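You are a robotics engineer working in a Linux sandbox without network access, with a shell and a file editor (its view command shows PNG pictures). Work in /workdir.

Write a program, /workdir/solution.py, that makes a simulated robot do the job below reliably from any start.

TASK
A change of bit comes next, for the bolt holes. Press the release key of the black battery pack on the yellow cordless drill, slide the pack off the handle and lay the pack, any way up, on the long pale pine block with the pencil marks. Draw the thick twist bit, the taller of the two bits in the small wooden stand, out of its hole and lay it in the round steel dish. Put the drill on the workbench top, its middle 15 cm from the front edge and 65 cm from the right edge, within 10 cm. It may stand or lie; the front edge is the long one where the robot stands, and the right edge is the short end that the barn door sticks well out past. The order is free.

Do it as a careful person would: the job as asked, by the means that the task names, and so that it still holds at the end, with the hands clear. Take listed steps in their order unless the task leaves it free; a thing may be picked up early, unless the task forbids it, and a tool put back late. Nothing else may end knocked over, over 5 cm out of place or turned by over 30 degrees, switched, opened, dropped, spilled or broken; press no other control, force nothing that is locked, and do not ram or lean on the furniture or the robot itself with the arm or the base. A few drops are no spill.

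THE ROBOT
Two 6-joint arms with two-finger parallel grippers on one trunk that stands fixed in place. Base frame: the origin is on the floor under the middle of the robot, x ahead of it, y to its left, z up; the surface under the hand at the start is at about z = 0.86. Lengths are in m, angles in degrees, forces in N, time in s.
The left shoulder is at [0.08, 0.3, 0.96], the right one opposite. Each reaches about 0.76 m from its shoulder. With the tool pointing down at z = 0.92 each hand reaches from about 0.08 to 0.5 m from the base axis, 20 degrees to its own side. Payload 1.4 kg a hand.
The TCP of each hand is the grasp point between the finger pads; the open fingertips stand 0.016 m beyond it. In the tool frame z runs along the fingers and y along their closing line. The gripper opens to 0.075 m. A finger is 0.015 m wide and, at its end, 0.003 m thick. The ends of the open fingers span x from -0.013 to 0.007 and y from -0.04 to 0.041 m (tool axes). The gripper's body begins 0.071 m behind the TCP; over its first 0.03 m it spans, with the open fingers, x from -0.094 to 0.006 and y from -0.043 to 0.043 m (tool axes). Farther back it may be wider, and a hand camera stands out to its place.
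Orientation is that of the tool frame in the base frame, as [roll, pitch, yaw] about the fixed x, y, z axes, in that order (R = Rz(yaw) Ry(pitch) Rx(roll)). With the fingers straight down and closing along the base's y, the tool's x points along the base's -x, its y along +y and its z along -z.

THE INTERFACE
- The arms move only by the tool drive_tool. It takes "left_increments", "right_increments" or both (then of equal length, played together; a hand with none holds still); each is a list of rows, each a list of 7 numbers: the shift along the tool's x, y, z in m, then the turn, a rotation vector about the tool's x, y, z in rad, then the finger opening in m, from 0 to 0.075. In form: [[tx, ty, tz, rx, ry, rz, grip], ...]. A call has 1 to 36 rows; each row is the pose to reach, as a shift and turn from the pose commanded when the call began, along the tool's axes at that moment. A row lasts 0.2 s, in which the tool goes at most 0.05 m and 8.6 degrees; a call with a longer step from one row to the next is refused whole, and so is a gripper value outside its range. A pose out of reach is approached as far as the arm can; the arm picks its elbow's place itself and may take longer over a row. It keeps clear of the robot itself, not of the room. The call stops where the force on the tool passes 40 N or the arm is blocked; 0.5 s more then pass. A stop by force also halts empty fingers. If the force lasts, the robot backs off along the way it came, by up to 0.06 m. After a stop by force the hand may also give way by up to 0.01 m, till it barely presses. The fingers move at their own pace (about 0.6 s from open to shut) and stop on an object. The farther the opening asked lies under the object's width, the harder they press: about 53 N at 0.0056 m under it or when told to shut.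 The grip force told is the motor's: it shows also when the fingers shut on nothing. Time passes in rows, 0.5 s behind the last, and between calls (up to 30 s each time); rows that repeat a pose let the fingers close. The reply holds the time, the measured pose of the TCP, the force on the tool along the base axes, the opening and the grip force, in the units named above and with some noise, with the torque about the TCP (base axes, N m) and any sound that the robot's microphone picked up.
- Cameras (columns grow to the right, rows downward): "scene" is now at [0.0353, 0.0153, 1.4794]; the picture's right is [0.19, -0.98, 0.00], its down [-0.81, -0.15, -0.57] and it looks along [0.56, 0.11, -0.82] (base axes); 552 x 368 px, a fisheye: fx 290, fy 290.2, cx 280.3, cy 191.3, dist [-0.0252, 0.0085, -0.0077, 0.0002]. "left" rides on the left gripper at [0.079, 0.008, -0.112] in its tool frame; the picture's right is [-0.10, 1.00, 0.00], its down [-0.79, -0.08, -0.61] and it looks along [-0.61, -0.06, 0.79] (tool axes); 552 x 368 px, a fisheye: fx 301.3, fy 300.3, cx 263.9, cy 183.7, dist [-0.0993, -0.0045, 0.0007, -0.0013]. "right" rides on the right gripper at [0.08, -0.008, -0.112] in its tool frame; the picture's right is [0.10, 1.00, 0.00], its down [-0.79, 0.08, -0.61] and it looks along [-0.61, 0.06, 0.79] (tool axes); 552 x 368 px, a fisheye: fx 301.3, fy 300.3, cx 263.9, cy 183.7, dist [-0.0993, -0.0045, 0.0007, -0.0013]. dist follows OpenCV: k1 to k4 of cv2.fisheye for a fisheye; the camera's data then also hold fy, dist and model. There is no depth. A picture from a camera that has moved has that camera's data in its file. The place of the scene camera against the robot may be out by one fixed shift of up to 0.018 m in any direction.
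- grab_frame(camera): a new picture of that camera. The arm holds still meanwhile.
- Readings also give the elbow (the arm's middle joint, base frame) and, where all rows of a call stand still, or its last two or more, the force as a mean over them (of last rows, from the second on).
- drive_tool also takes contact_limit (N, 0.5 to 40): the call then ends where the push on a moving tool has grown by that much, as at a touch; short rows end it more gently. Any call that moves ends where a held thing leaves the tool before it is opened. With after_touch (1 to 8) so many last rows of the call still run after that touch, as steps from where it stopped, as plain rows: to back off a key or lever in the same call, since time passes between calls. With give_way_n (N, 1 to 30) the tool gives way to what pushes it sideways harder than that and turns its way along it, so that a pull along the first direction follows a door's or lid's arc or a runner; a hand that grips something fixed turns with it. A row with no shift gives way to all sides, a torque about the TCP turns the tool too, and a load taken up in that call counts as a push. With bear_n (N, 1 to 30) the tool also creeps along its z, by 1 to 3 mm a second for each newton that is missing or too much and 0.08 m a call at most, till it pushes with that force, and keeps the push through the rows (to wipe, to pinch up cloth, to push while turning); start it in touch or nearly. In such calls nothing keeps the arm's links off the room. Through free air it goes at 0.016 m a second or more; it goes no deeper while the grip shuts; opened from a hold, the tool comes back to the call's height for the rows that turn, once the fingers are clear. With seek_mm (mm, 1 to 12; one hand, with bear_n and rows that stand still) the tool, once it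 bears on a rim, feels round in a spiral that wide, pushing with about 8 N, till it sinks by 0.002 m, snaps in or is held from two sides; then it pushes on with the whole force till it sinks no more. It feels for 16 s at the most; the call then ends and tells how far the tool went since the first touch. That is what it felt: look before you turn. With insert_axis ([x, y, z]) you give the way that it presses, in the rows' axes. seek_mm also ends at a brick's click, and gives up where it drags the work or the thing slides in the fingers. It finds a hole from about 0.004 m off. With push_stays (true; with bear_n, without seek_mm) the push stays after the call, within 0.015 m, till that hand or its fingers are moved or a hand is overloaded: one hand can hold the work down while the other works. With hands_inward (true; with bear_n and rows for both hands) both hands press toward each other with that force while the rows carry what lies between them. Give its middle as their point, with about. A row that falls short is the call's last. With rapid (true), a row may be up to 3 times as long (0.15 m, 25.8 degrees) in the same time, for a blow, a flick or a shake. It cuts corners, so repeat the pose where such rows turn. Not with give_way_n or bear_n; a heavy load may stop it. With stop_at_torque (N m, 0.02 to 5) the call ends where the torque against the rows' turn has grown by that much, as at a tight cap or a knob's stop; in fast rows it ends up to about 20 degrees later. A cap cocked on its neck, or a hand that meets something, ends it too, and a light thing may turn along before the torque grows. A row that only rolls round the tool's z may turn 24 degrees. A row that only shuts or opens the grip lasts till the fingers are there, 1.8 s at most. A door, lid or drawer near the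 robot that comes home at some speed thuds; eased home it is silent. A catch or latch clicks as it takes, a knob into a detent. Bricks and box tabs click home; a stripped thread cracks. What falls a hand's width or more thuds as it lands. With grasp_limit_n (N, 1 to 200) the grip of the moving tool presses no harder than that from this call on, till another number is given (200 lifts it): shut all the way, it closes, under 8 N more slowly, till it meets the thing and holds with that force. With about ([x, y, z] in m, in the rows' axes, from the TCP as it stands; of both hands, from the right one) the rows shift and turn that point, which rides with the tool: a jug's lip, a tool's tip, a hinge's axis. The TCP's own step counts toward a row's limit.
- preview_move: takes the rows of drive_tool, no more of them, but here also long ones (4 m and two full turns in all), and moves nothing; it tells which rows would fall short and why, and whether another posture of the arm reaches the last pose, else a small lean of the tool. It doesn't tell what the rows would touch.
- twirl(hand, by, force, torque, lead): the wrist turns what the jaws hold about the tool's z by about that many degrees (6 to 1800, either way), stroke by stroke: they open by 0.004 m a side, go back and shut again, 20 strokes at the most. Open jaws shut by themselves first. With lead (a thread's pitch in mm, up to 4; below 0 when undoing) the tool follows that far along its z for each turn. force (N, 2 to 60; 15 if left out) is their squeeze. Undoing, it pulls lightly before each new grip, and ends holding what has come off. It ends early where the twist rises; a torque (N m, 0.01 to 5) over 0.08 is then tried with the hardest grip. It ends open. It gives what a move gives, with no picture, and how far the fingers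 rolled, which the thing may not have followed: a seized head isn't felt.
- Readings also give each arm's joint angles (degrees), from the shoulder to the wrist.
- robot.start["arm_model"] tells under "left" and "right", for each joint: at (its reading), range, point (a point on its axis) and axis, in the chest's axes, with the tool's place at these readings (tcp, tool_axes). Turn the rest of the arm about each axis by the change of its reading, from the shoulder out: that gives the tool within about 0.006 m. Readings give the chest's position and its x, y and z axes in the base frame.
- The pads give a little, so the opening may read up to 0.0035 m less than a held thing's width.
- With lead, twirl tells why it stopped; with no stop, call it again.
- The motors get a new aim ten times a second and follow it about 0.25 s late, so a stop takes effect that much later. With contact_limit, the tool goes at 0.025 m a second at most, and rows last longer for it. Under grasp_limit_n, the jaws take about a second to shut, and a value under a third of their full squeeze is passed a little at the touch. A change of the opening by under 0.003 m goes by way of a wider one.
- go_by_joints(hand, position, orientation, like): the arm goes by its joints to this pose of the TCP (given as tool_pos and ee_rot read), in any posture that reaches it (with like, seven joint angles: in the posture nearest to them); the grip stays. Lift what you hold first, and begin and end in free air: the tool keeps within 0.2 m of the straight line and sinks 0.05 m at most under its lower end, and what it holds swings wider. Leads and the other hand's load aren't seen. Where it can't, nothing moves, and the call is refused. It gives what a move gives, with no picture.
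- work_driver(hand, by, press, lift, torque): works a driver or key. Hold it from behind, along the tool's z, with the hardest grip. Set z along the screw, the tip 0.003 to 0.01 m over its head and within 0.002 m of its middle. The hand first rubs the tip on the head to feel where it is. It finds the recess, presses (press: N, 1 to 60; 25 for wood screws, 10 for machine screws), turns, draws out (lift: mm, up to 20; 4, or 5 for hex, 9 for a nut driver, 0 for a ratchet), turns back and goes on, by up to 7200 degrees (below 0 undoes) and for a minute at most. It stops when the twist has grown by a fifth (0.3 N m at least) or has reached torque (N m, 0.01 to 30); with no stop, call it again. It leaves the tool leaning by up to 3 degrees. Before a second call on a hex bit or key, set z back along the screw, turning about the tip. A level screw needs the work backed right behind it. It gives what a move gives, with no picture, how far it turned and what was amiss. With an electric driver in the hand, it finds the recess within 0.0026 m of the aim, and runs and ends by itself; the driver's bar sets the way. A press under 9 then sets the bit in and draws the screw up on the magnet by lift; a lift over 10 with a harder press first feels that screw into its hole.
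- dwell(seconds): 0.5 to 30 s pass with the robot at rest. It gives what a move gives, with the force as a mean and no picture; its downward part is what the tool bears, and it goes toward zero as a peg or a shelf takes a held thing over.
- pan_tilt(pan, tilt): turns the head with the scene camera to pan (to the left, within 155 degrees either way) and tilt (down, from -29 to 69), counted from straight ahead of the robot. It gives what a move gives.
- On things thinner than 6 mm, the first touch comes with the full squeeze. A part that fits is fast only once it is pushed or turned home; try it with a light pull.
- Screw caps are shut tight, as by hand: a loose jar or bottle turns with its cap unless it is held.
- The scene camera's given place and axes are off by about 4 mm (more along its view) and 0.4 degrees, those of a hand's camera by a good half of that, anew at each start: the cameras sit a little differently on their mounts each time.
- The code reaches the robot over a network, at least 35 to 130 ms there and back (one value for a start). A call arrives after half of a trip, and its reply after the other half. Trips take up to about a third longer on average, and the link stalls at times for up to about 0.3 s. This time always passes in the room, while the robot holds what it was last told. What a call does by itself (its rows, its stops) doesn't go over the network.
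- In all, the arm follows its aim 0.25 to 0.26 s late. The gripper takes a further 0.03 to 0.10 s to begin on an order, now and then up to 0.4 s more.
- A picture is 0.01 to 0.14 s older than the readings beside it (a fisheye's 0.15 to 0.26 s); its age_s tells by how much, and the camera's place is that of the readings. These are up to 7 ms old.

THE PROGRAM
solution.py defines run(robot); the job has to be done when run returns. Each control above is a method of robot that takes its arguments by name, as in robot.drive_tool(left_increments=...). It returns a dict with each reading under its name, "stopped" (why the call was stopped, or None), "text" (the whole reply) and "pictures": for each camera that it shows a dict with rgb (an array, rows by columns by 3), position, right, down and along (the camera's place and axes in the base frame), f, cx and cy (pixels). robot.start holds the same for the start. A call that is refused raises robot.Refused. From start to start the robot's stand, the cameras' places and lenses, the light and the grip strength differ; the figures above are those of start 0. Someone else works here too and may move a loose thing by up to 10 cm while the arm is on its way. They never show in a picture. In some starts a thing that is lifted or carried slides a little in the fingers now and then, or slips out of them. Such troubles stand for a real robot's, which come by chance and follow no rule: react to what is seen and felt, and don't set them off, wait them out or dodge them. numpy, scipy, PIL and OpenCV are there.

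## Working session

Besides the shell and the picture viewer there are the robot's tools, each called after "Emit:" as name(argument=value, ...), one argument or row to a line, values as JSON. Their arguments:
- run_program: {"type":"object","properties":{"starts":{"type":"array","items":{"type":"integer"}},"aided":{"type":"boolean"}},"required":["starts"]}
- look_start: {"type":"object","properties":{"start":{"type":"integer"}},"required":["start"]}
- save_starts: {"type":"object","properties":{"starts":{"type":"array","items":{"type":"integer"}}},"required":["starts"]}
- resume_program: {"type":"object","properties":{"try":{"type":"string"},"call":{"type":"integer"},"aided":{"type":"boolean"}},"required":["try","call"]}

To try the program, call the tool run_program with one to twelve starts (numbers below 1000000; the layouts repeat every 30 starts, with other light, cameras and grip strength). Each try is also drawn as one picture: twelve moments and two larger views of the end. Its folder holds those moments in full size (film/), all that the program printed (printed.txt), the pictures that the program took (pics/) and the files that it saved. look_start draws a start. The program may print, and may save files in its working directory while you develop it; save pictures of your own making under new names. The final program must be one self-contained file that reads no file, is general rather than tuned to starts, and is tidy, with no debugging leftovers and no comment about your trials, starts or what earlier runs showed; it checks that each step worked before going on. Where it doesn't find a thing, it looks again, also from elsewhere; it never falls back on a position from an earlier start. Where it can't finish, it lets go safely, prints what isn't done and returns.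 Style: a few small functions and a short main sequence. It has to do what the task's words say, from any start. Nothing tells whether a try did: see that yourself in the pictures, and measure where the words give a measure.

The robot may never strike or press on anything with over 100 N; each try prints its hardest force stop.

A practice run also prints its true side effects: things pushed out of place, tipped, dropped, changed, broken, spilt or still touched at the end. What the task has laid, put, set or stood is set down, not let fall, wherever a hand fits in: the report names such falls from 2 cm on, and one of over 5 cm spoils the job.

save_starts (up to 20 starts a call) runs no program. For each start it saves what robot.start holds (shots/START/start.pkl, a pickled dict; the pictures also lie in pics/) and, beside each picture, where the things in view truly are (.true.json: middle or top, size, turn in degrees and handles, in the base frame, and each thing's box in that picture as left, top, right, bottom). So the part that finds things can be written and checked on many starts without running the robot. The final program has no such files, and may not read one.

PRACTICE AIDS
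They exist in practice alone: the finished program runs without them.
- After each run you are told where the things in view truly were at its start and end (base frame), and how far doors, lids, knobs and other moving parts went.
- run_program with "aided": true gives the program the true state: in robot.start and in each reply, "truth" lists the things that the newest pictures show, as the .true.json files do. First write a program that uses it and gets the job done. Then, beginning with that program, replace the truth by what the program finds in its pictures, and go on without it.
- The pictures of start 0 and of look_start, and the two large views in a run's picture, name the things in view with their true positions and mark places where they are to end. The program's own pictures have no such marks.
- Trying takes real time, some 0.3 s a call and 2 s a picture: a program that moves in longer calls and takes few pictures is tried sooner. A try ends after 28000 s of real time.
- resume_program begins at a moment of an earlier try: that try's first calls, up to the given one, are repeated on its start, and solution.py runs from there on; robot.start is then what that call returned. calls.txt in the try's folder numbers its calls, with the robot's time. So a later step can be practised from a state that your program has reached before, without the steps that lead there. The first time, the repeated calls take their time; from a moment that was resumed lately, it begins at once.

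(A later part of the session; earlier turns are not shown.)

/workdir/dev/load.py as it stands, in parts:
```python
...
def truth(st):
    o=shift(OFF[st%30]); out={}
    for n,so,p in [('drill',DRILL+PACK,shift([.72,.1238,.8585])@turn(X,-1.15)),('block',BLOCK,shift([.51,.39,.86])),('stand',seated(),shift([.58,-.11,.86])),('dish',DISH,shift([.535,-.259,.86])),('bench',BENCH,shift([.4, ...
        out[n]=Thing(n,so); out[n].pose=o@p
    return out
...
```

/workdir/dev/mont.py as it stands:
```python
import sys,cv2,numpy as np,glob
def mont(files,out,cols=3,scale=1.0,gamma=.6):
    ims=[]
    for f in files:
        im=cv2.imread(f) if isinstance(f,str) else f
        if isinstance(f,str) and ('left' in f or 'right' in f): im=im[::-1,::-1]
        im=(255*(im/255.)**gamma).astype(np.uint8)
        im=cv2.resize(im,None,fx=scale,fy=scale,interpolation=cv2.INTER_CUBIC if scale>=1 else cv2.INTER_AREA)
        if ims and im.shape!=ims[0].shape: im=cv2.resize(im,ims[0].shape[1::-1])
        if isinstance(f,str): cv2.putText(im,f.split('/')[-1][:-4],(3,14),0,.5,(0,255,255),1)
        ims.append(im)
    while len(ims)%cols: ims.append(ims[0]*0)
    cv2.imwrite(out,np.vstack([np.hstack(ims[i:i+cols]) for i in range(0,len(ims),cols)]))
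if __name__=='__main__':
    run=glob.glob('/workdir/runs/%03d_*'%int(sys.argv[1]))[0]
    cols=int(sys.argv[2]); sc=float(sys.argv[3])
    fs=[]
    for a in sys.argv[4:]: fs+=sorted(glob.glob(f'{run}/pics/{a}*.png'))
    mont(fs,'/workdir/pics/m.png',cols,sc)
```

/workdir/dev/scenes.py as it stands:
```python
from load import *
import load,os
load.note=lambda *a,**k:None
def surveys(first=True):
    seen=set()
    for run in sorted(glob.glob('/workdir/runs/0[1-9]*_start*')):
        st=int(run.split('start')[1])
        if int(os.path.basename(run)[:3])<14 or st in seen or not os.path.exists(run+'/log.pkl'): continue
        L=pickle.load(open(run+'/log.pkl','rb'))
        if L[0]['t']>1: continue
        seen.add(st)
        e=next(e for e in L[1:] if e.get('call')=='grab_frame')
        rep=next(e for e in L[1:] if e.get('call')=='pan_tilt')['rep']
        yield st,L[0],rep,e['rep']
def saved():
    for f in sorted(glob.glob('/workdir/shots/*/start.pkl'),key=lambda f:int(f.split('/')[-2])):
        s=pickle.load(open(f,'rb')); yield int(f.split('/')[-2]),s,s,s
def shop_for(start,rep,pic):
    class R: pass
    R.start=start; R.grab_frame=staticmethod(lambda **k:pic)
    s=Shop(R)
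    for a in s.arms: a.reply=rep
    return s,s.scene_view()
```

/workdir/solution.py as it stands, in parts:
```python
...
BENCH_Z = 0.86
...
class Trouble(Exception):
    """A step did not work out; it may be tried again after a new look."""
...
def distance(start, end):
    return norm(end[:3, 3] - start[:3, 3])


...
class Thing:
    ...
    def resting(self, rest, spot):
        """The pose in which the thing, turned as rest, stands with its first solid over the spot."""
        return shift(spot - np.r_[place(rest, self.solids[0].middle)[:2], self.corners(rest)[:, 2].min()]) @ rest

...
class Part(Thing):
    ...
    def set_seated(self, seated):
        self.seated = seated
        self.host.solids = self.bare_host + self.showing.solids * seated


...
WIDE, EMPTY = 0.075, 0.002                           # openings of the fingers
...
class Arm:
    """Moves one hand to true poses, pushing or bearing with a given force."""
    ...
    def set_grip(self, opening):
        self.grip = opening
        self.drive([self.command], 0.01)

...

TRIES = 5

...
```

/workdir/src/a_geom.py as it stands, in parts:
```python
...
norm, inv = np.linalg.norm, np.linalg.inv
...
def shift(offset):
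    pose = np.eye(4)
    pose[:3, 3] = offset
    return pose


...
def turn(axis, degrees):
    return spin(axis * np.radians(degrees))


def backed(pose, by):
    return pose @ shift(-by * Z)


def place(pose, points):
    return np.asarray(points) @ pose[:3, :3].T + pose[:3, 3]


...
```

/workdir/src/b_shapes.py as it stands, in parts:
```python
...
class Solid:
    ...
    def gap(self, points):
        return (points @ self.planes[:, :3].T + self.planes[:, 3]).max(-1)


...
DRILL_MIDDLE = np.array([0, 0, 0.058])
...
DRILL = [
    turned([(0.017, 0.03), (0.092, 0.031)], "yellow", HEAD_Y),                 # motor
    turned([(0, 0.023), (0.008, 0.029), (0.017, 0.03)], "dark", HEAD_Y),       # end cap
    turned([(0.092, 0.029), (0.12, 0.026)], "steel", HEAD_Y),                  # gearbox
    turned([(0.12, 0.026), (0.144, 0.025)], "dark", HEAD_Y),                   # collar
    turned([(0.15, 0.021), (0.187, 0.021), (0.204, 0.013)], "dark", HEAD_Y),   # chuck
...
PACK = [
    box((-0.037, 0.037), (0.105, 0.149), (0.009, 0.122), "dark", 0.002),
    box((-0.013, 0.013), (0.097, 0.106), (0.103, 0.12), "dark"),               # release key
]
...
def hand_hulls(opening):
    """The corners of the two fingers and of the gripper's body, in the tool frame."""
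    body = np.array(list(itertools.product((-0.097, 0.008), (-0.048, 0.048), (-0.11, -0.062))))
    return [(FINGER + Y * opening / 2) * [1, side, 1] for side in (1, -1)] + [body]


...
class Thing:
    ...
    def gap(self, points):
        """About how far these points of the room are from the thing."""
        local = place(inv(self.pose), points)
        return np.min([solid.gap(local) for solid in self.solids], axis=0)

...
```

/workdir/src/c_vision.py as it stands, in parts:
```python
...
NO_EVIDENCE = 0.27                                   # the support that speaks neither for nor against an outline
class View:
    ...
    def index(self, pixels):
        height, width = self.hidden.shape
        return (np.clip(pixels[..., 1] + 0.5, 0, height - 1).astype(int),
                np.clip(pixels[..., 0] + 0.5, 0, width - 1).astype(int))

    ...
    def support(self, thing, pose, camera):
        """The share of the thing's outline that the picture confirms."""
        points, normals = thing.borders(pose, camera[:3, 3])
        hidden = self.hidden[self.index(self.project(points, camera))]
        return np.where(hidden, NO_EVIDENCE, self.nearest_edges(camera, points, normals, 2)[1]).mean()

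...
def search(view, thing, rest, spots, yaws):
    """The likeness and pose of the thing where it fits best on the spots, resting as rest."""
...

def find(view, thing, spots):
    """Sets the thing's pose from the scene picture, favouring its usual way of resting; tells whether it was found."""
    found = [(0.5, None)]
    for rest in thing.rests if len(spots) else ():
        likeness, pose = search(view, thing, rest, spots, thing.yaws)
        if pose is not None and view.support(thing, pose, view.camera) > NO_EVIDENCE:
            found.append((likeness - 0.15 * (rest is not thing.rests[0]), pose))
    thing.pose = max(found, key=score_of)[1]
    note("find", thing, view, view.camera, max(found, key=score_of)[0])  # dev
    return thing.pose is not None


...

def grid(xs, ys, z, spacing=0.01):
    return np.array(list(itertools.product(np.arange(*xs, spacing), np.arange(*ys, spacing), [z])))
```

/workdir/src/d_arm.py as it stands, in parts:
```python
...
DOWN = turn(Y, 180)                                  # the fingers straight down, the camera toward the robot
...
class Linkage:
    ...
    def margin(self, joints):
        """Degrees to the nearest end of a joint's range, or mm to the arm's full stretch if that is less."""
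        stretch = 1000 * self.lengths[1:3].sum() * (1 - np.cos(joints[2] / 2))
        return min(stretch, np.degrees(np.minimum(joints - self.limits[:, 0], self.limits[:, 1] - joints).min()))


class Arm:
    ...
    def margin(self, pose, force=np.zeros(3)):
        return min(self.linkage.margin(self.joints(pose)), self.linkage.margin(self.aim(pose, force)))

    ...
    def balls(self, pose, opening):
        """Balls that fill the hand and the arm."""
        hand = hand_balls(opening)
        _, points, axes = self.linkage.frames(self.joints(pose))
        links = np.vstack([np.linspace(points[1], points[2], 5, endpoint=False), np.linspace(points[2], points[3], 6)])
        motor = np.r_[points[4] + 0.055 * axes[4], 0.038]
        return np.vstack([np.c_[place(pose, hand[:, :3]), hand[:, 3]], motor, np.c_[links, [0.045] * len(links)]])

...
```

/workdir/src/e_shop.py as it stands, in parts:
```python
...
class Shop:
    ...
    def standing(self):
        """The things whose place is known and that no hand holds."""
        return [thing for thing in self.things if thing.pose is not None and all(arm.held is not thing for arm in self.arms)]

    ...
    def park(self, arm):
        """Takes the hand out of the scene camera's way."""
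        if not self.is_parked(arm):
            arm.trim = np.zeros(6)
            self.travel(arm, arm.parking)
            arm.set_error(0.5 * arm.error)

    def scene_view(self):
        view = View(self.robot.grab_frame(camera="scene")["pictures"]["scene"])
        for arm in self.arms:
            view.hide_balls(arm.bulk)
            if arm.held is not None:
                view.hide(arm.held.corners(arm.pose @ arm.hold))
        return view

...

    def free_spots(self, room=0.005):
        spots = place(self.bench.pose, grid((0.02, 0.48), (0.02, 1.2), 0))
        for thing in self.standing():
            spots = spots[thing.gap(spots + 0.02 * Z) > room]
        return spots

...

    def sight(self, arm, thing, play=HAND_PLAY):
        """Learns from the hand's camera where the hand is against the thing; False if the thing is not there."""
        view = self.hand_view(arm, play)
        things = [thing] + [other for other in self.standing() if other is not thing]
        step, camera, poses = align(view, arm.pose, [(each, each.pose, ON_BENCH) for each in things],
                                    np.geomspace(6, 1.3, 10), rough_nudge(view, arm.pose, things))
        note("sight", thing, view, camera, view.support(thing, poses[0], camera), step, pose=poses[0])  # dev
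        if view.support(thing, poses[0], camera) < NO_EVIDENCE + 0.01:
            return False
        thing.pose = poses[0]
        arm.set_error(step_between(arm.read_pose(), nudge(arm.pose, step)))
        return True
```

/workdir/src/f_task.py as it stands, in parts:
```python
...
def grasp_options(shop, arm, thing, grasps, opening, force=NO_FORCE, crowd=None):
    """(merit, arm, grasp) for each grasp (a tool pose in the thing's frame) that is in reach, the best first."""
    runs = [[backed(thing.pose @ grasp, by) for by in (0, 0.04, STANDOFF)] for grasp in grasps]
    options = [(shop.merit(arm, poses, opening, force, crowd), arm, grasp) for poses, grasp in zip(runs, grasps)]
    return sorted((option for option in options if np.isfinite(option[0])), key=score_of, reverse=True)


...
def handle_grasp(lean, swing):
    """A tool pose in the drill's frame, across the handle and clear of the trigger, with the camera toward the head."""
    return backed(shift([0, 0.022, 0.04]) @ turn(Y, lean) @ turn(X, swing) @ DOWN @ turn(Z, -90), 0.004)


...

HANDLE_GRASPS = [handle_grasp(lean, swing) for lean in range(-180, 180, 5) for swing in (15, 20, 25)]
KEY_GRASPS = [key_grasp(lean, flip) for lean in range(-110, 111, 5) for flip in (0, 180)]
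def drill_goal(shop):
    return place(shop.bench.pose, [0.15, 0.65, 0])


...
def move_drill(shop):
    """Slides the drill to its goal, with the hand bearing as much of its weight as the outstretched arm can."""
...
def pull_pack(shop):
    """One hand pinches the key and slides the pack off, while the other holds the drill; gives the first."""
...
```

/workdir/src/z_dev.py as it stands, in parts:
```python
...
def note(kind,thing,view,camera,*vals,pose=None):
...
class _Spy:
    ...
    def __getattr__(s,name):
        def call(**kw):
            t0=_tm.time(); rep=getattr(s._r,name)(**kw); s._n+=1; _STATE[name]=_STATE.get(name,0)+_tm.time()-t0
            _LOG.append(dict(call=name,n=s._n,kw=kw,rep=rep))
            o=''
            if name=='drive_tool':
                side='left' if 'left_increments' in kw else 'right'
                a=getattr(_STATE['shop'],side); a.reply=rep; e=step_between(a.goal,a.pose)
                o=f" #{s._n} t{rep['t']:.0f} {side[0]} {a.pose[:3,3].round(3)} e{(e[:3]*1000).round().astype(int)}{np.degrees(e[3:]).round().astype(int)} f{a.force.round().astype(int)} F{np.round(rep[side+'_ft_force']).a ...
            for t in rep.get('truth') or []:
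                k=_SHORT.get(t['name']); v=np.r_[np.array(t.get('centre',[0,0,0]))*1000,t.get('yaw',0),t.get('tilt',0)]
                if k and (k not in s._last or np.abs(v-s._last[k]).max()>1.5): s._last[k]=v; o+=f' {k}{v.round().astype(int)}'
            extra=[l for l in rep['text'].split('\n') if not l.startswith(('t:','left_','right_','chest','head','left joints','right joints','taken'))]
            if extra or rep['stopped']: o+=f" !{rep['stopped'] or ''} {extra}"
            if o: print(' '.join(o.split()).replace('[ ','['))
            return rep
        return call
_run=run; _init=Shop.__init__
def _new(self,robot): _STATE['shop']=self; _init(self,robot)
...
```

```bash
cd /workdir/dev && cat > t25.py <<'EOF'
from scenes import *
# dense hand points (finger hulls) against the drill's pieces, along the approach
def dense(hull,n=1500):
    R=np.random.default_rng(0); i=R.integers(len(hull),size=(n,2)); w=R.uniform(size=(n,1)); return hull[i[:,0]]*w+hull[i[:,1]]*(1-w)
H=hand_hulls(.068); F=np.vstack([dense(h) for h in H[:2]]); B=dense(H[2])
for lean in (50,60,70):
  for swing in (5,15,25):
    o=[]
    for y0,z0 in((.022,.04),(.032,.039),(.042,.038)):
        g=backed(shift([0,y0,z0])@turn(Y,-lean)@turn(X,swing)@DOWN@turn(Z,-90),.004)
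        P=np.vstack([place(backed(g,b),F) for b in np.arange(0,.08,.005)]); cam=np.array([place(backed(g,b),[.083,0,-.118]) for b in np.arange(0,.08,.01)])
        PB=np.vstack([P,place(g,B)])
        o.append(f"trig{DRILL[8].gap(P).min()*1e3:3.0f} hand{min(s.gap(P).min() for s in DRILL[9:12])*1e3:2.0f} foot{min(s.gap(PB).min() for s in DRILL[12:]+PACK)*1e3:3.0f} z{P[:,2].min()*1e3:2.0f} cam{min(s.gap(cam).min() for s in DRILL[:7])*1e3-18:3.0f}")
    print(lean,swing,' | '.join(o))
EOF
python3 t25.py; cd ..; grep -h "^take drill" runs/01[456]*/trace.txt | sort | uniq -c
```

```text
50 5 trig 11 hand 8 foot -1 z 3 cam 38 | trig 19 hand 7 foot -5 z 2 cam 39 | trig 28 hand 6 foot -6 z 1 cam 41
50 15 trig  5 hand 8 foot 13 z 3 cam 27 | trig 11 hand 7 foot  8 z 2 cam 25 | trig 18 hand 6 foot  5 z 1 cam 25
50 25 trig  0 hand 8 foot 29 z 3 cam 18 | trig  6 hand 7 foot 23 z 2 cam 13 | trig 11 hand 6 foot 14 z 1 cam 11
60 5 trig 11 hand 7 foot  3 z 1 cam 49 | trig 20 hand 6 foot -0 z 0 cam 51 | trig 29 hand 4 foot -6 z-1 cam 52
60 15 trig  5 hand 7 foot 18 z 1 cam 37 | trig 13 hand 6 foot 11 z 0 cam 35 | trig 20 hand 4 foot  2 z-1 cam 34
60 25 trig  1 hand 7 foot 30 z 1 cam 25 | trig  7 hand 6 foot 21 z 0 cam 20 | trig 13 hand 4 foot 12 z-1 cam 18
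70 5 trig 12 hand 5 foot 10 z 1 cam 51 | trig 21 hand 4 foot  3 z-0 cam 53 | trig 30 hand 3 foot -4 z-1 cam 55
70 15 trig  7 hand 5 foot 22 z 1 cam 38 | trig 14 hand 4 foot 13 z-0 cam 37 | trig 22 hand 3 foot  5 z-1 cam 36
70 25 trig  3 hand 5 foot 32 z 1 cam 28 | trig  9 hand 4 foot 23 z-0 cam 24 | trig 15 hand 3 foot 14 z-1 cam 22
      1 take drill left [[-0.71, 0.0, 0.71, -0.01], [0.0, 1.0, 0.0, 0.12], [-0.71, 0.0, -0.71, 0.12]]
      7 take drill left [[-0.77, 0.0, 0.64, -0.01], [0.0, 1.0, 0.0, 0.12], [-0.64, 0.0, -0.77, 0.12]]
      8 take drill left [[-0.82, 0.0, 0.57, -0.0], [0.0, 1.0, 0.0, 0.12], [-0.57, 0.0, -0.82, 0.12]]
      1 take drill left [[0.22, -0.5, 0.84, -0.0], [-0.97, 0.0, 0.26, 0.02], [-0.13, -0.87, -0.48, 0.04]]
      2 take drill left [[0.28, -0.57, 0.77, -0.0], [-0.94, 0.0, 0.34, 0.02], [-0.2, -0.82, -0.54, 0.04]]
      1 take drill right [[0.26, -0.64, 0.72, -0.0], [-0.94, 0.0, 0.34, 0.02], [-0.22, -0.77, -0.6, 0.04]]
     18 take drill right [[0.37, -0.5, 0.78, -0.0], [-0.91, 0.0, 0.42, 0.02], [-0.21, -0.87, -0.45, 0.04]]
      1 take drill right [[0.38, -0.42, 0.82, -0.0], [-0.91, 0.0, 0.42, 0.02], [-0.18, -0.91, -0.38, 0.04]]
```

```bash
cd /workdir && python3 - <<'EOF'
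p='src/f_task.py'; s=open(p).read()
s=s.replace("return backed(shift([0, 0.022, 0.04]) @ turn(Y, lean)","return backed(shift([0, 0.023 + 0.0008 * swing, 0.038]) @ turn(Y, lean)")
s=s.replace("for swing in (15, 20, 25)]","for swing in (15, 20)]")
open(p,'w').write(s)
EOF
cd dev; cat > t26.py <<'EOF'
from scenes import *
import load
class Stop(Exception): pass
def desc(g): return f"lean{np.degrees(np.arctan2(g[0,2],-g[2,2])):.0f} sw{np.degrees(np.arcsin(g[1,2])):.0f}"
def setup(st):
    start=pickle.load(open(f'/workdir/shots/{st}/start.pkl','rb')); s,v=shop_for(start,start,start); T=truth(st)
    for n in T: getattr(s,n).pose=T[n].pose
    for a in s.arms:
        a.relax=a.line=a.set_grip=lambda *a,**k:None
    return s
def plan(s):
    out=[]
    def b(options,what):
        m,*o=max(options,key=score_of,default=[-np.inf]); out.append((m,o)); raise Stop
    load.best=b; r=''
    try: move_drill(s)
    except Stop: pass
    m,o=out[-1]
    if not o: return 'no drag'
    arm,g,pose=o; r+=f"drag {m:.0f} {arm.side} {desc(g)} margin{arm.margin(s.drill.pose@g):.0f} to {((place(pose,DRILL_MIDDLE)-drill_goal(s))[:2]*100).round()} yaw{np.degrees(np.arctan2(pose[1,0],pose[0,0])):.0f}"
    s.drill.pose=pose
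    try: pull_pack(s)
    except Stop: pass
    m,o=out[-1]
    if not o: return r+' no pull'
    k,h=o; A=s.left.balls(pose@k,.05); B=s.right.balls(pose@h,.068); gap=(norm(A[:,None,:3]-B[:,:3],axis=2)-A[:,None,3]-B[:,3]).min()
    return r+f" | pull {m:.0f} key {desc(k)} handle {desc(h)} armgap {gap*1e3:.0f}"
if __name__=='__main__':
  for st in (0,1,2,5):
    t=time.time(); print(st,plan(setup(st)),round(time.time()-t))
EOF
python3 t26.py
```

```text
0 drag -5 left lean60 sw20 margin17 to [0. 2.] yaw-6 | pull -1 key lean40 sw0 handle lean65 sw20 armgap 24 4
1 drag -8 left lean60 sw15 margin14 to [0. 2.] yaw-12 | pull -2 key lean35 sw0 handle lean65 sw20 armgap 21 6
2 drag -9 left lean60 sw20 margin13 to [-2.  2.] yaw-12 | pull -2 key lean40 sw0 handle lean65 sw20 armgap 22 6
5 drag 5 right lean55 sw20 margin47 to [0. 2.] yaw-12 | pull -1 key lean35 sw0 handle lean60 sw20 armgap 19 7
```

```bash
cd /workdir/dev && cat > t27.py <<'EOF'
from t26 import *
for st in (0,1,2,5):
    s=setup(st)
    for a in s.arms:
        o=[]
        for sw in (10,15,20,25):
            ops=grasp_options(s,a,s.drill,[handle_grasp(l,sw) for l in range(-80,-30,5)],.068,7*Z)
            if not ops: o.append('-'); continue
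            m,_,g=ops[0]; b=np.array([a.balls(backed(s.drill.pose@g,k),.068) for k in(0,.04,.11)]); big=b[0,:,3]>=.01
            w={t.name:(t.gap(b[...,:3])-b[...,3])[:,big] for t in s.standing()}; n=min(w,key=lambda n:w[n].min())
            o.append(f"{m:.0f} {desc(g)} mg{min(a.margin(backed(s.drill.pose@g,k),7*Z) for k in(0,.11)):.0f} {n[:5]}{w[n].min()*1e3:.0f}#{w[n].min(0).argmin()}")
        print(st,a.side[0],' | '.join(o))
EOF
python3 t27.py
```

```text
0 l -20 lean65 sw10 mg16 drill9#7 | -17 lean60 sw15 mg12 drill8#7 | -15 lean60 sw20 mg10 drill12#4 | -15 lean55 sw25 mg5 drill13#4
0 r - | - | - | -
1 l -22 lean65 sw10 mg11 drill9#7 | -20 lean60 sw15 mg6 drill8#7 | -22 lean65 sw20 mg4 drill14#4 | -41 lean75 sw25 mg7 drill23#26
1 r - | -43 lean75 sw15 mg5 drill17#6 | -30 lean70 sw20 mg6 drill20#4 | -22 lean65 sw25 mg5 drill13#4
2 l -22 lean65 sw10 mg12 drill9#7 | -19 lean60 sw15 mg8 drill8#7 | -18 lean60 sw20 mg5 drill12#4 | -23 lean65 sw25 mg3 drill13#4
2 r - | - | - | -
5 l -44 lean75 sw10 mg7 drill13#6 | -55 lean80 sw15 mg9 drill22#6 | -57 lean80 sw20 mg4 bit s24#26 | -
5 r -15 lean65 sw10 mg42 drill9#7 | -11 lean60 sw15 mg44 drill8#7 | -7 lean55 sw20 mg46 drill9#7 | -5 lean55 sw25 mg45 drill13#4
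```

```bash
cd /workdir && sed -i 's/for swing in (15, 20)\]/for swing in (15, 20, 25)]/' src/f_task.py; grep -h "left the tool" runs/015_start*/trace.txt | grep '^#' | sed 's/.*!//' | cut -c100-400; for r in 016_start1 016_start3 016_start2 016_start4; do grep -B1 -A1 "pop" runs/$r/trace.txt | cut -c1-130; done; python3 - <<'EOF'
import pickle,cv2,numpy as np
ims=[]
for r in('015_start1','015_start3','016_start3'):
    L=pickle.load(open(f'runs/{r}/log.pkl','rb')); C=[e for e in L[1:] if e.get('call')]
    k=next(i for i,e in enumerate(C) if 'click' in e['rep']['text'])
    print(r,[round(e['rep']['left_gripper_force']) for e in C[k:k+30] if 'left_gripper_force' in e['rep']])
    ims.append((255*(C[k-1]['rep']['pictures']['left']['rgb'][::-1,::-1,::-1]/255.)**.6).astype(np.uint8))
cv2.imwrite('pics/m.png',np.hstack(ims))
EOF
```

```text
one ['heard: snap', 'stopped in row 8 (left hand): the held thing left the tool; the commanded pose is now the measured one']
one ['stopped in row 4 (left hand): the held thing left the tool; the commanded pose is now the measured one']
#115 t245 l [0.503 0.173 0.98 ] e[1 0 1][0 0 0] f[0 0 12] F[0 0 -14] o49.3
#116 t247 l [0.503 0.173 1.001] e[1 1 21][0 -2 0] f[0 0 15] F[1 -1 -8] o49.3 D[510 47 918 174 1] P[521 171 945 175 2] ! ['heard: p
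#117 t250 l [0.494 0.177 1.078] e[-8 3 2][0 1 0] f[0 0 6] F[-5 1 -9] o49.3 P[509 175 1024 175 1]
#109 t225 l [0.552 0.237 0.977] e[0 1 1][0 0 0] f[0 0 12] F[-2 0 -15] o49.4
#110 t226 l [0.551 0.237 0.993] e[-1 1 16][0 -2 0] f[0 0 14] F[-3 0 -11] o49.4 P[562 234 941 165 2] ! ['heard: pop']
#111 t230 l [0.541 0.239 1.076] e[-12 1 2][0 1 0] f[0 0 6] F[-6 0 -10] o49.4 P[549 236 1024 165 1]
#85 t227 l [0.555 0.187 0.975] e[0 1 1][0 0 0] f[0 0 11] F[0 -1 -12] o49.5
#86 t228 l [0.554 0.187 0.993] e[0 0 18][0 -1 0] f[0 0 13] F[-7 2 -10] o49.5 P[562 190 943 166 2] ! ['heard: pop']
#87 t232 l [0.543 0.191 1.07 ] e[-12 3 -1][0 2 0] f[0 0 6] F[-9 1 -12] o49.5 P[549 192 1021 166 1]
#166 t348 l [0.534 0.19 0.981] e[1 1 1][0 0 0] f[0 0 12] F[-1 1 -15] o49.3
#167 t350 l [0.532 0.191 1.003] e[0 2 22][0 -2 0] f[0 0 14] F[1 0 -8] o49.3 D[556 79 918 -173 1] P[540 203 946 -173 2] ! ['heard: 
#168 t353 l [0.523 0.193 1.081] e[-9 3 3][1 0 0] f[0 0 6] F[-6 2 -10] o49.3 P[529 206 1026 -173 1]
015_start1 [59, 59, 59, 59, 59, 59, 60, 59, 59, 59, 59, 60, 59, 59, 59, 59, 58, 59, 59, 59, 59, 59, 45, 45, 46, 45]
015_start3 [54, 55, 54, 55, 55, 55, 55, 55, 55, 55, 54, 55, 55, 55, 54, 54, 55, 55, 55, 55, 55, 55, 40, 40, 40, 40]
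016_start3 [55, 55, 54, 55, 55, 55, 55, 55, 54, 55, 54, 55, 55, 55, 54, 55, 55, 55, 55, 55, 55, 54, 54, 55, 55]
```

View /workdir/pics/m.png

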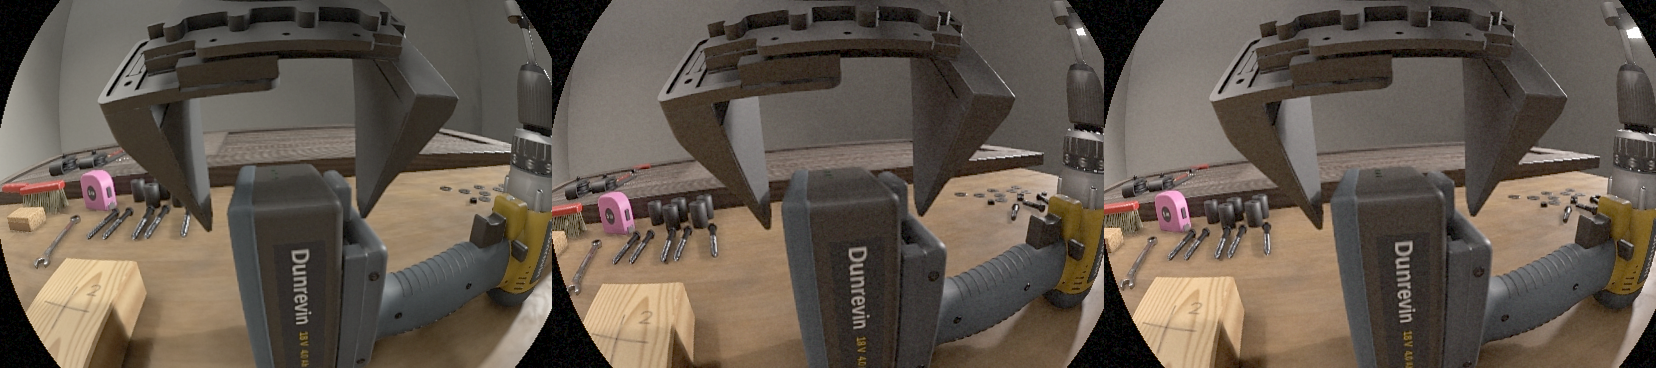

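```bash
cd /workdir && python3 - <<'EOF'
p='src/c_vision.py'; s=open(p).read()
a=s.index('def find(view'); b=s.index('def grid(')
s=s[:a]+'''def search_nearby(view, thing):
    rest = shift(-thing.pose[:3, 3]) @ thing.pose
    spots = grid((-0.12, 0.125), (-0.12, 0.125), 0)
    spots = spots[norm(spots, axis=1) < 0.125] + thing.pose[:3, 3] - thing.resting(rest, 0 * Z)[:3, 3]
    return search(view, thing, rest, spots, range(-40, 41, 10) if len(thing.yaws) > 1 else [0])


def find(view, thing, spots):
    """Sets the thing's pose from the scene picture, looking first near its last place; tells whether it was found."""
    found = [(0.5, None)] + ([] if thing.pose is None else [search_nearby(view, thing)])
    for rest in thing.rests:
        if max(found, key=score_of)[0] < 0.7:
            likeness, pose = search(view, thing, rest, spots, thing.yaws)
            if pose is not None and view.support(thing, pose, view.camera) > NO_EVIDENCE:
                found.append((likeness - 0.1 * (rest is not thing.rests[0]), pose))
    thing.pose = max(found, key=score_of)[1]
    note("find", thing, view, view.camera, max(found, key=score_of)[0])  # dev
    return thing.pose is not None


def track(view, thing):
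    """Follows the thing if it fits clearly better at another place nearby; tells whether it did."""
    likeness, pose = search_nearby(view, thing)
    note("track", thing, view, view.camera, view.likeness(thing, thing.pose, view.camera), likeness, 0 if pose is None else distance(pose, thing.pose))  # dev
    if likeness > max(view.likeness(thing, thing.pose, view.camera) + 0.12, 0.55):
        thing.pose = pose
    return thing.pose is pose


'''+s[b:]
open(p,'w').write(s)
p='src/e_shop.py'; s=open(p).read()
a=s.index('    def free_spots(self'); b=s.index('    def sight(')
s=s[:a]+'''    def spots_for(self, thing, room=0.005):
        """The spots of the bench that the other things leave free."""
        spots = place(self.bench.pose, grid((0.01, 0.48), (0.01, 1.2), 0))
        for other in self.standing():
            if other is not thing:
                spots = spots[other.gap(spots + 0.02 * Z) > room]
        return spots

    def survey(self):
        """Finds everything anew with the scene camera, turning the head for another look if something is missing."""
        for arm in self.arms:
            self.park(arm)
        for pan, tilt in ((0, 48), (14, 56), (-14, 42)):
            self.robot.pan_tilt(pan=pan, tilt=tilt)
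            self.robot.dwell(seconds=0.5)
            view = self.scene_view()
            self.pack.pose = self.bit.pose = None
            if self.bench.pose is not None or find(view, self.bench, grid((0.45, 0.85), (0, 0.7), BENCH_Z - 0.06, 0.015)):
                found = [find(view, thing, self.spots_for(thing)) for thing in (self.block, self.drill, self.dish, self.stand)]
                if all(found + [self.find_part(view, part) for part in (self.pack, self.bit)]):
                    return

    def find_part(self, view, part):
        """Looks for a part that a hand has had: in its seat, at its home, and then all over the bench."""
        host, home = part.host, part.home
        if part.handled:
            if host.pose is not None:  # dev
                note("seat", host, view, view.camera, view.likeness(part.showing, host.pose, view.camera))  # dev
            part.set_seated(host.pose is not None and bool(view.likeness(part.showing, host.pose, view.camera) > 0.36))
        return (part.seated or home.pose is not None and find(view, part, place(home.pose, part.spots))
                or find(view, part, self.spots_for(part)))

'''+s[b:]
open(p,'w').write(s)
p='src/z_dev.py'; s=open(p).read()
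s=s.replace("_run=run;",'''DEV={}
_follow=Arm.follow
def _dropping(self,poses,force=None,pace=0.04):
    k=self.held and self.held.name
    if k in DEV.get('drop',{}) and len(poses)>2:
        lo,hi=DEV['drop'].pop(k); u=np.random.default_rng(int(_tm.time())).uniform(lo,hi); print('DROP',k,round(u,2))
        _follow(self,poses[:max(1,int(u*len(poses)))],force,pace)
        h,self.held=self.held,None; self.set_grip(self.opening+0.006); self.set_grip(0); self.held=h
        raise Trouble('dev drop')
    _follow(self,poses,force,pace)
Arm.follow=_dropping
_run=run;''')
s=s.replace("            t0=_tm.time(); rep=","            if DEV.get('weak') and 'left_increments' in kw and _STATE['shop'].left.gape==WIDE: kw['grasp_limit_n']=DEV['weak']\n            t0=_tm.time(); rep=")
open(p,'w').write(s)
EOF
cat > dev/mk.sh <<'EOF'
#!/bin/bash
# mk.sh ['DEV dict'] | final
cd /workdir
if [ "$1" = final ]; then python3 - <<'PY'
import glob,re
s='\n\n\n'.join(open(f).read().strip('\n') for f in sorted(glob.glob('src/[a-y]_*.py')))+'\n'
open('solution.py','w').write(''.join(l for l in s.splitlines(True) if not l.rstrip().endswith('# dev')))
PY
else (for f in src/[a-y]_*.py src/z_dev.py; do cat $f; echo; done; echo "DEV.update(${1:-dict()})") > solution.py; fi
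python3 -c "import ast;ast.parse(open('solution.py').read())"
EOF
dev/mk.sh "dict(weak=28,drop={'thick bit':(.1,.6),'pack':(.2,.6)})"; sed -i 's/^TRIES = 5/TRIES = 3/' solution.py; grep -h "track" runs/016*/trace.txt | awk '{print $3,$(NF-2),$(NF-1),$NF}' | sort | tr '\n' ';'
```

```text
bit 0.41 0.42 0.10;bit 0.42 0.41 0.10;bit 0.45 0.44 0.12;drill 0.50 0.55 0.00;drill 0.55 0.66 0.02;drill 0.59 0.62 0.00;drill 0.59 0.67 0.00;drill 0.64 0.68 0.00;drill 0.66 0.71 0.01;drill 0.70 0.70 0.00;drill 0.72 0.74 0.00;drill 0.74 0.80 0.00;drill 0.77 0.76 0.00;drill 0.78 0.78 0.00;drill 0.79 0.78 0.00;drill 0.79 0.80 0.00;drill 0.81 0.82 0.00;pine 0.64 0.79 0.03;pine 0.72 0.83 0.04;pine 0.73 0.79 0.01;pine 0.80 0.78 0.00;pine 0.82 0.82 0.00;
```

Emit:
run_program(
  starts=[2,4,5],
  aided=true,
)

```text
start 2: the program ran to its end; ended at 307 s after 134 calls; force stops 0; side effects: battery was dropped, not set down; twist bit was dropped, not set down; 3/8 inch twist bit was let fall 14 cm into its place; picture: runs/017_start2/film.png
truly, at the start (base frame, m): cordless drill middle [0.72, 0.075, 0.918], turned -180.0 degrees; black battery pack middle [0.72, 0.199, 0.924], turned -180.0 degrees; pine test block middle [0.51, 0.34, 0.879], turned -90.0 degrees; 3/8 inch twist bit middle [0.58, -0.112, 0.933], turned 180.0 degrees; steel parts dish middle [0.535, -0.309, 0.88], turned 180.0 degrees; workbench top top [0.695, 0.34, 0.86], turned -180.0 degrees; bit stand middle [0.58, -0.16, 0.877], turned -90.0 degrees; 1/8 inch pilot bit middle [0.58, -0.16, 0.915], turned 180.0 degrees; hex bolt middle [0.682, -0.338, 0.888], turned -163.0 degrees; hex bolt middle [0.702, -0.273, 0.866], turned -109.0 degrees; hex bolt middle [0.703, -0.221, 0.866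], turned 83.0 degrees; hex bolt middle [0.702, -0.154, 0.866], turned -143.0 degrees; hex nut middle [0.738, -0.332, 0.864], turned 180.0 degrees; hex nut middle [0.751, -0.244, 0.864], turned -134.0 degrees; hex nut middle [0.768, -0.269, 0.864], turned -157.0 degrees; flat washer middle [0.786, -0.322, 0.861], turned -169.0 degrees
truly, at the end (base frame, m): cordless drill middle [0.537, 0.071, 0.918], turned 171.0 degrees; black battery pack middle [0.531, 0.223, 0.92], turned 163.0 degrees; pine test block middle [0.51, 0.34, 0.879], turned -90.0 degrees; 3/8 inch twist bit middle [0.529, -0.15, 0.891], turned -126.0 degrees; steel parts dish middle [0.535, -0.309, 0.88], turned 180.0 degrees; workbench top top [0.695, 0.34, 0.86], turned -180.0 degrees
truly, parts that move: drill gear slider slides from 0 (shut) to 12 (open) mm: -0 at the start, -0 to -0 on the way, -0 at the end; drill clutch collar turns from 0 (shut) to 240 (open) degrees: 0 at the start, 0 to 0 on the way, 0 at the end; drill chuck turns from 0 (shut) to 360 (open) degrees: 0 at the start, 0 to 0 on the way, -0 at the end; chuck sleeve turns from 0 (shut) to 180 (open) degrees: 0 at the start, 0 to 0 on the way, 0 at the end; drill direction switch slides from -5 (shut) to 5 (open) mm: 5 at the start, 5 to 5 on the way, 5 at the end; drill trigger slides from 0 (shut) to 9 (open) mm: -0 at the start, -0 to -0 on the way, -0 at the end; black battery pack release key turns from 0 (shut) to 9 (open) degrees: -0 at the start, -0 to 9 on the way, -0 at the end
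DROP thick bit 0.47
Setback: dev drop
Setback: there is no safe way to take the bit
Setback: there is no safe way to take the bit
DROP pack 0.49
Setback: dev drop
Setback: there is no safe way to take the pack
Setback: there is no safe way to take the pack
Not done: the thick bit is not in the dish; the pack is not on the pine block

start 4: the program ran to its end; ended at 70 s after 27 calls; force stops 0; side effects: twist bit is still touched; picture: runs/017_start4/film.png
truly, at the start (base frame, m): cordless drill middle [0.67, 0.075, 0.918], turned -180.0 degrees; black battery pack middle [0.67, 0.199, 0.924], turned -180.0 degrees; pine test block middle [0.46, 0.34, 0.879], turned -90.0 degrees; 3/8 inch twist bit middle [0.53, -0.112, 0.933], turned 180.0 degrees; steel parts dish middle [0.485, -0.309, 0.88], turned 180.0 degrees; workbench top top [0.645, 0.34, 0.86], turned -180.0 degrees; bit stand middle [0.53, -0.16, 0.877], turned -90.0 degrees; 1/8 inch pilot bit middle [0.53, -0.16, 0.915], turned 180.0 degrees; black battery pack release key middle [0.67, 0.177, 0.97], turned to -0.0 degrees (shut 0.0, open 9.0); drill trigger middle [0.67, 0.062, 0.935], slid to -0.0 (shut 0.0, open 0.009); hex bolt middle [0.632, -0.338, 0.888], turned -163.0 degrees; drill direction switch middle [0.665, 0.039, 0.923], slid to 0.005 (shut -0.005, open 0.005); hex bolt middle [0.652, -0.273, 0.866], turned -109.0 degrees; hex bolt middle [0.653, -0.221, 0.866], turned 83.0 degrees; drill clutch collar middle [0.67, 0.003, 0.992], turned to 0.0 degrees (shut 0.0, open 240.0); hex bolt middle [0.652, -0.154, 0.866], turned -143.0 degrees
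truly, at the end (base frame, m): cordless drill middle [0.67, 0.075, 0.918], turned -180.0 degrees; black battery pack middle [0.67, 0.199, 0.924], turned -180.0 degrees; pine test block middle [0.46, 0.34, 0.879], turned -90.0 degrees; 3/8 inch twist bit middle [0.515, -0.113, 0.959], turned 180.0 degrees; steel parts dish middle [0.485, -0.309, 0.88], turned 180.0 degrees; workbench top top [0.645, 0.34, 0.86], turned -180.0 degrees; 1/8 inch pilot bit middle [0.528, -0.16, 0.915], turned -179.0 degrees; bit stand middle [0.528, -0.16, 0.877], turned -89.0 degrees; drill chuck middle [0.67, 0.004, 1.03], turned to 0.0 degrees (shut 0.0, open 360.0); chuck sleeve middle [0.67, 0.004, 1.031], turned to 0.0 degrees (shut 0.0, open 180.0); drill clutch collar middle [0.67, 0.003, 0.992], turned to 0.0 degrees (shut 0.0, open 240.0); drill gear slider middle [0.67, -0.033, 0.916], slid to -0.0 (shut 0.0, open 0.012); hex bolt middle [0.652, -0.154, 0.866], turned -143.0 degrees; 35 mm Forstner bit middle [0.67, 0.005, 1.074], turned -180.0 degrees; hex bolt middle [0.653, -0.221, 0.866], turned 83.0 degrees; drill direction switch middle [0.665, 0.039, 0.923], slid to 0.005 (shut -0.005, open 0.005)
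truly, parts that move: black battery pack release key turns from 0 (shut) to 9 (open) degrees: -0 at the start, -0 to -0 on the way, -0 at the end; drill trigger slides from 0 (shut) to 9 (open) mm: -0 at the start, -0 to -0 on the way, -0 at the end; drill direction switch slides from -5 (shut) to 5 (open) mm: 5 at the start, 5 to 5 on the way, 5 at the end; drill clutch collar turns from 0 (shut) to 240 (open) degrees: 0 at the start, 0 to 0 on the way, 0 at the end; drill chuck turns from 0 (shut) to 360 (open) degrees: 0 at the start, 0 to 0 on the way, 0 at the end; drill gear slider slides from 0 (shut) to 12 (open) mm: -0 at the start, -0 to -0 on the way, -0 at the end; chuck sleeve turns from 0 (shut) to 180 (open) degrees: 0 at the start, 0 to 0 on the way, 0 at the end
DROP thick bit 0.14
Setback: dev drop
Traceback (most recent call last):
  File "solution.py", line 1243, in run
    try: _run(_Spy(robot))
         ~~~~^^^^^^^^^^^^^
  File "solution.py", line 1175, in run
    attempt(shop, let_go, arm)
    ~~~~~~~^^^^^^^^^^^^^^^^^^^
  File "solution.py", line 1161, in attempt
    step(shop, *arguments)
    ~~~~^^^^^^^^^^^^^^^^^^
  File "solution.py", line 1153, in let_go
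    spots = shop.free_spots(0.07)
            ^^^^^^^^^^^^^^^
AttributeError: 'Shop' object has no attribute 'free_spots'

start 5: the program ran to its end; ended at 347 s after 154 calls; force stops 0; side effects: twist bit was dropped, not set down; 3/8 inch twist bit was let fall 13 cm into its place; picture: runs/017_start5/film.png
truly, at the start (base frame, m): cordless drill middle [0.62, -0.025, 0.918], turned -180.0 degrees; black battery pack middle [0.62, 0.099, 0.924], turned -180.0 degrees; pine test block middle [0.41, 0.24, 0.879], turned -90.0 degrees; 3/8 inch twist bit middle [0.48, -0.212, 0.933], turned 180.0 degrees; steel parts dish middle [0.435, -0.409, 0.88], turned 180.0 degrees; workbench top top [0.595, 0.24, 0.86], turned -180.0 degrees; bit stand middle [0.48, -0.26, 0.877], turned -90.0 degrees; 9/16 inch spanner middle [0.665, 0.395, 0.864], turned -172.0 degrees; hex bolt middle [0.603, -0.321, 0.866], turned 83.0 degrees; hex bolt middle [0.602, -0.254, 0.866], turned -143.0 degrees; hex bolt middle [0.602, -0.373, 0.866], turned -109.0 degrees; hex bolt middle [0.582, -0.438, 0.888], turned -163.0 degrees; hex nut middle [0.651, -0.344, 0.864], turned -134.0 degrees; lag screw middle [0.718, 0.327, 0.866], turned -93.0 degrees; drill gear slider middle [0.62, -0.133, 0.916], slid to -0.0 (shut 0.0, open 0.012); hex nut middle [0.638, -0.432, 0.864], turned 180.0 degrees
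truly, at the end (base frame, m): cordless drill middle [0.465, -0.06, 0.918], turned 155.0 degrees; black battery pack middle [0.406, 0.228, 0.954], turned 149.0 degrees; pine test block middle [0.41, 0.24, 0.879], turned -90.0 degrees; 3/8 inch twist bit middle [0.382, -0.208, 0.865], turned 102.0 degrees; steel parts dish middle [0.435, -0.409, 0.88], turned 180.0 degrees; workbench top top [0.595, 0.24, 0.86], turned -180.0 degrees; black battery pack release key middle [0.394, 0.208, 0.999], turned to -0.0 degrees (shut 0.0, open 9.0); 1/8 inch pilot bit middle [0.478, -0.261, 0.915], turned -179.0 degrees; bit stand middle [0.478, -0.261, 0.877], turned -89.0 degrees; hex bolt middle [0.582, -0.438, 0.888], turned -163.0 degrees; safety goggles middle [0.42, 0.84, 0.897], turned -80.0 degrees; 35 mm Forstner bit middle [0.435, -0.126, 1.074], turned 155.0 degrees; chuck sleeve middle [0.435, -0.126, 1.031], turned to 0.0 degrees (shut 0.0, open 180.0); drill chuck middle [0.435, -0.126, 1.03], turned to -0.0 degrees (shut 0.0, open 360.0); drill clutch collar middle [0.435, -0.126, 0.991], turned to 0.0 degrees (shut 0.0, open 240.0)
truly, parts that move: drill gear slider slides from 0 (shut) to 12 (open) mm: -0 at the start, -0 to -0 on the way, -0 at the end; drill clutch collar turns from 0 (shut) to 240 (open) degrees: 0 at the start, 0 to 0 on the way, 0 at the end; chuck sleeve turns from 0 (shut) to 180 (open) degrees: 0 at the start, 0 to 0 on the way, 0 at the end; drill chuck turns from 0 (shut) to 360 (open) degrees: 0 at the start, 0 to 0 on the way, -0 at the end; drill direction switch slides from -5 (shut) to 5 (open) mm: 5 at the start, 5 to 5 on the way, 5 at the end; drill trigger slides from 0 (shut) to 9 (open) mm: -0 at the start, -0 to -0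 on the way, -0 at the end; black battery pack release key turns from 0 (shut) to 9 (open) degrees: -0 at the start, -0 to 9 on the way, -0 at the end
DROP thick bit 0.21
Setback: dev drop
DROP pack 0.32
Setback: dev drop
All done.
```

```bash
cd /workdir && sed -i 's/shop.free_spots(0.07)/shop.spots_for(arm.held, 0.07)/' src/f_task.py; grep -h "find thick\|find pack" runs/017_start[25]/trace.txt | tr -s ' '; grep -h -A4 "DROP" runs/017_start[245]/trace.txt | tr -s ' ' | cut -c1-150; python3 - <<'EOF'
import cv2,glob,numpy as np
ims=[]
for r in(2,5):
    f=sorted(glob.glob(f'runs/017_start{r}/pics/*scene.png'))[-1]; a=cv2.imread(f); a=(255*(a/255.)**.7).astype(np.uint8)
    b=cv2.imread(sorted(glob.glob(f'runs/017_start{r}/n*.png'))[-1])
    y=130 if r==2 else 170
    ims.append(np.vstack([cv2.resize(x[y:y+130,140+30*(r==5):430+30*(r==5)],None,fx=3,fy=3,interpolation=cv2.INTER_CUBIC) for x in(a,b)]))
cv2.imwrite('pics/m.png',np.hstack(ims))
EOF
```

```text
[14] find thick bit 0.50
[15] find thick bit [0.755 0.237 0.865] [59. 84. 84.] 1.21
[21] find thick bit 0.50
[22] find thick bit [0.755 0.237 0.865] [59. 84. 84.] 1.21
[28] find thick bit 0.50
[29] find thick bit [0.755 0.237 0.865] [59. 84. 84.] 1.20
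[38] find thick bit 0.50
[39] find thick bit [0.565 0.103 0.865] [ 1. 127. 127.] 0.98
[51] find pack 0.50
[52] find pack [ 0.549 -0.124 0.897] [ 4. 90. -4.] 0.69
[54] find thick bit 0.50
[55] find thick bit [0.588 0.263 0.865] [75. 60. 60.] 0.97
[61] find pack 0.50
[62] find pack [0.624 0.118 0.851] [ 0. 0. 167.] 0.70
[64] find thick bit 0.50
[65] find thick bit [0.591 0.263 0.865] [75. 59. 59.] 1.01
[71] find pack 0.50
[72] find pack [0.623 0.119 0.851] [ 0. 0. 167.] 0.69
[74] find thick bit 0.50
[75] find thick bit [0.591 0.262 0.865] [75. 59. 59.] 1.01
[14] find thick bit [ 0.416 -0.379 0.891] [66. 74. 74.] 0.81
[23] find thick bit [ 0.416 -0.382 0.891] [67. 73. 73.] 0.87
[35] find pack 0.50
[36] find pack [0.534 0.222 0.851] [ 0. 0. 152.] 0.91
[38] find thick bit [ 0.417 -0.378 0.891] [67. 73. 73.] 0.84
[48] find pack [0.452 0.347 0.889] [ 0. 0. 152.] 0.97
[50] find thick bit [ 0.417 -0.381 0.891] [67. 72. 72.] 0.82
DROP thick bit 0.47
#25 t66 r [0.504 -0.149 1.075] e[-4 1 -3][0 0 0] f[0 0 0] F[-4 -1 -4] o8.1 B[505 -142 1064 -177 17]
#26 t67 r [0.504 -0.149 1.075] e[-5 1 -3][0 0 0] f[0 0 0] F[-1 -1 -1] o14.3 B[548 -149 901 -136 63] ! ['heard: thud']
#27 t68 r [0.504 -0.149 1.075] e[-5 1 -3][0 0 0] f[0 0 0] F[-2 -1 -2] o0.0 B[529 -150 891 -126 66]
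Setback: dev drop
--
DROP pack 0.49
#113 t254 l [0.532 0.247 1.055] e[-6 1 -7][0 2 0] f[0 0 6] F[6 0 -2] o49.5 P[533 252 1006 171 2]
#114 t255 l [0.542 0.245 1.084] e[4 -1 22][-1 -4 0] f[0 0 6] F[1 -1 1] o55.9 P[531 223 920 163 30]
#115 t259 l [0.544 0.246 1.087] e[5 0 25][-1 -5 0] f[0 0 6] F[-1 -1 -1] o0.0
Setback: dev drop
--
DROP thick bit 0.14
#25 t67 r [0.514 -0.125 1.017] e[-1 -3 -13][-1 1 0] f[0 0 0] F[0 0 -4] o7.7 B[517 -114 1005 180 1]
#26 t68 r [0.513 -0.125 1.018] e[-1 -3 -12][-1 1 0] f[0 0 0] F[0 -1 -2] o13.7 B[515 -113 959 180 0]
#27 t70 r [0.513 -0.125 1.018] e[-1 -3 -12][-1 1 0] f[0 0 0] F[0 0 0] o7.4
Setback: dev drop
--
DROP thick bit 0.21
#26 t69 r [0.451 -0.18 1.086] e[1 0 -11][-1 1 1] f[0 0 0] F[0 -1 -3] o8.4 B[464 -190 1074 -180 1]
#27 t70 r [0.451 -0.181 1.087] e[1 -1 -10][-1 1 0] f[0 0 0] F[1 -1 -2] o14.6 B[382 -208 865 102 90] ! ['heard: thud, thud']
#28 t71 r [0.45 -0.181 1.09 ] e[1 -1 -8][-1 1 0] f[0 0 0] F[1 -1 -3] o0.0
Setback: dev drop
--
DROP pack 0.32
#107 t242 l [0.483 0.121 1.07 ] e[-6 2 -5][1 2 0] f[0 0 6] F[9 -4 0] o49.6 P[488 107 1021 157 2]
#108 t243 l [0.49 0.118 1.102] e[1 -2 28][-2 -4 0] f[0 0 6] F[-1 1 -1] o55.7 P[487 100 917 150 3] ! ['heard: thud, click']
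#109 t246 l [0.491 0.117 1.106] e[2 -2 32][-2 -5 0] f[0 0 6] F[-1 0 -1] o0.0 P[488 102 916 150 1]
Setback: dev drop
```

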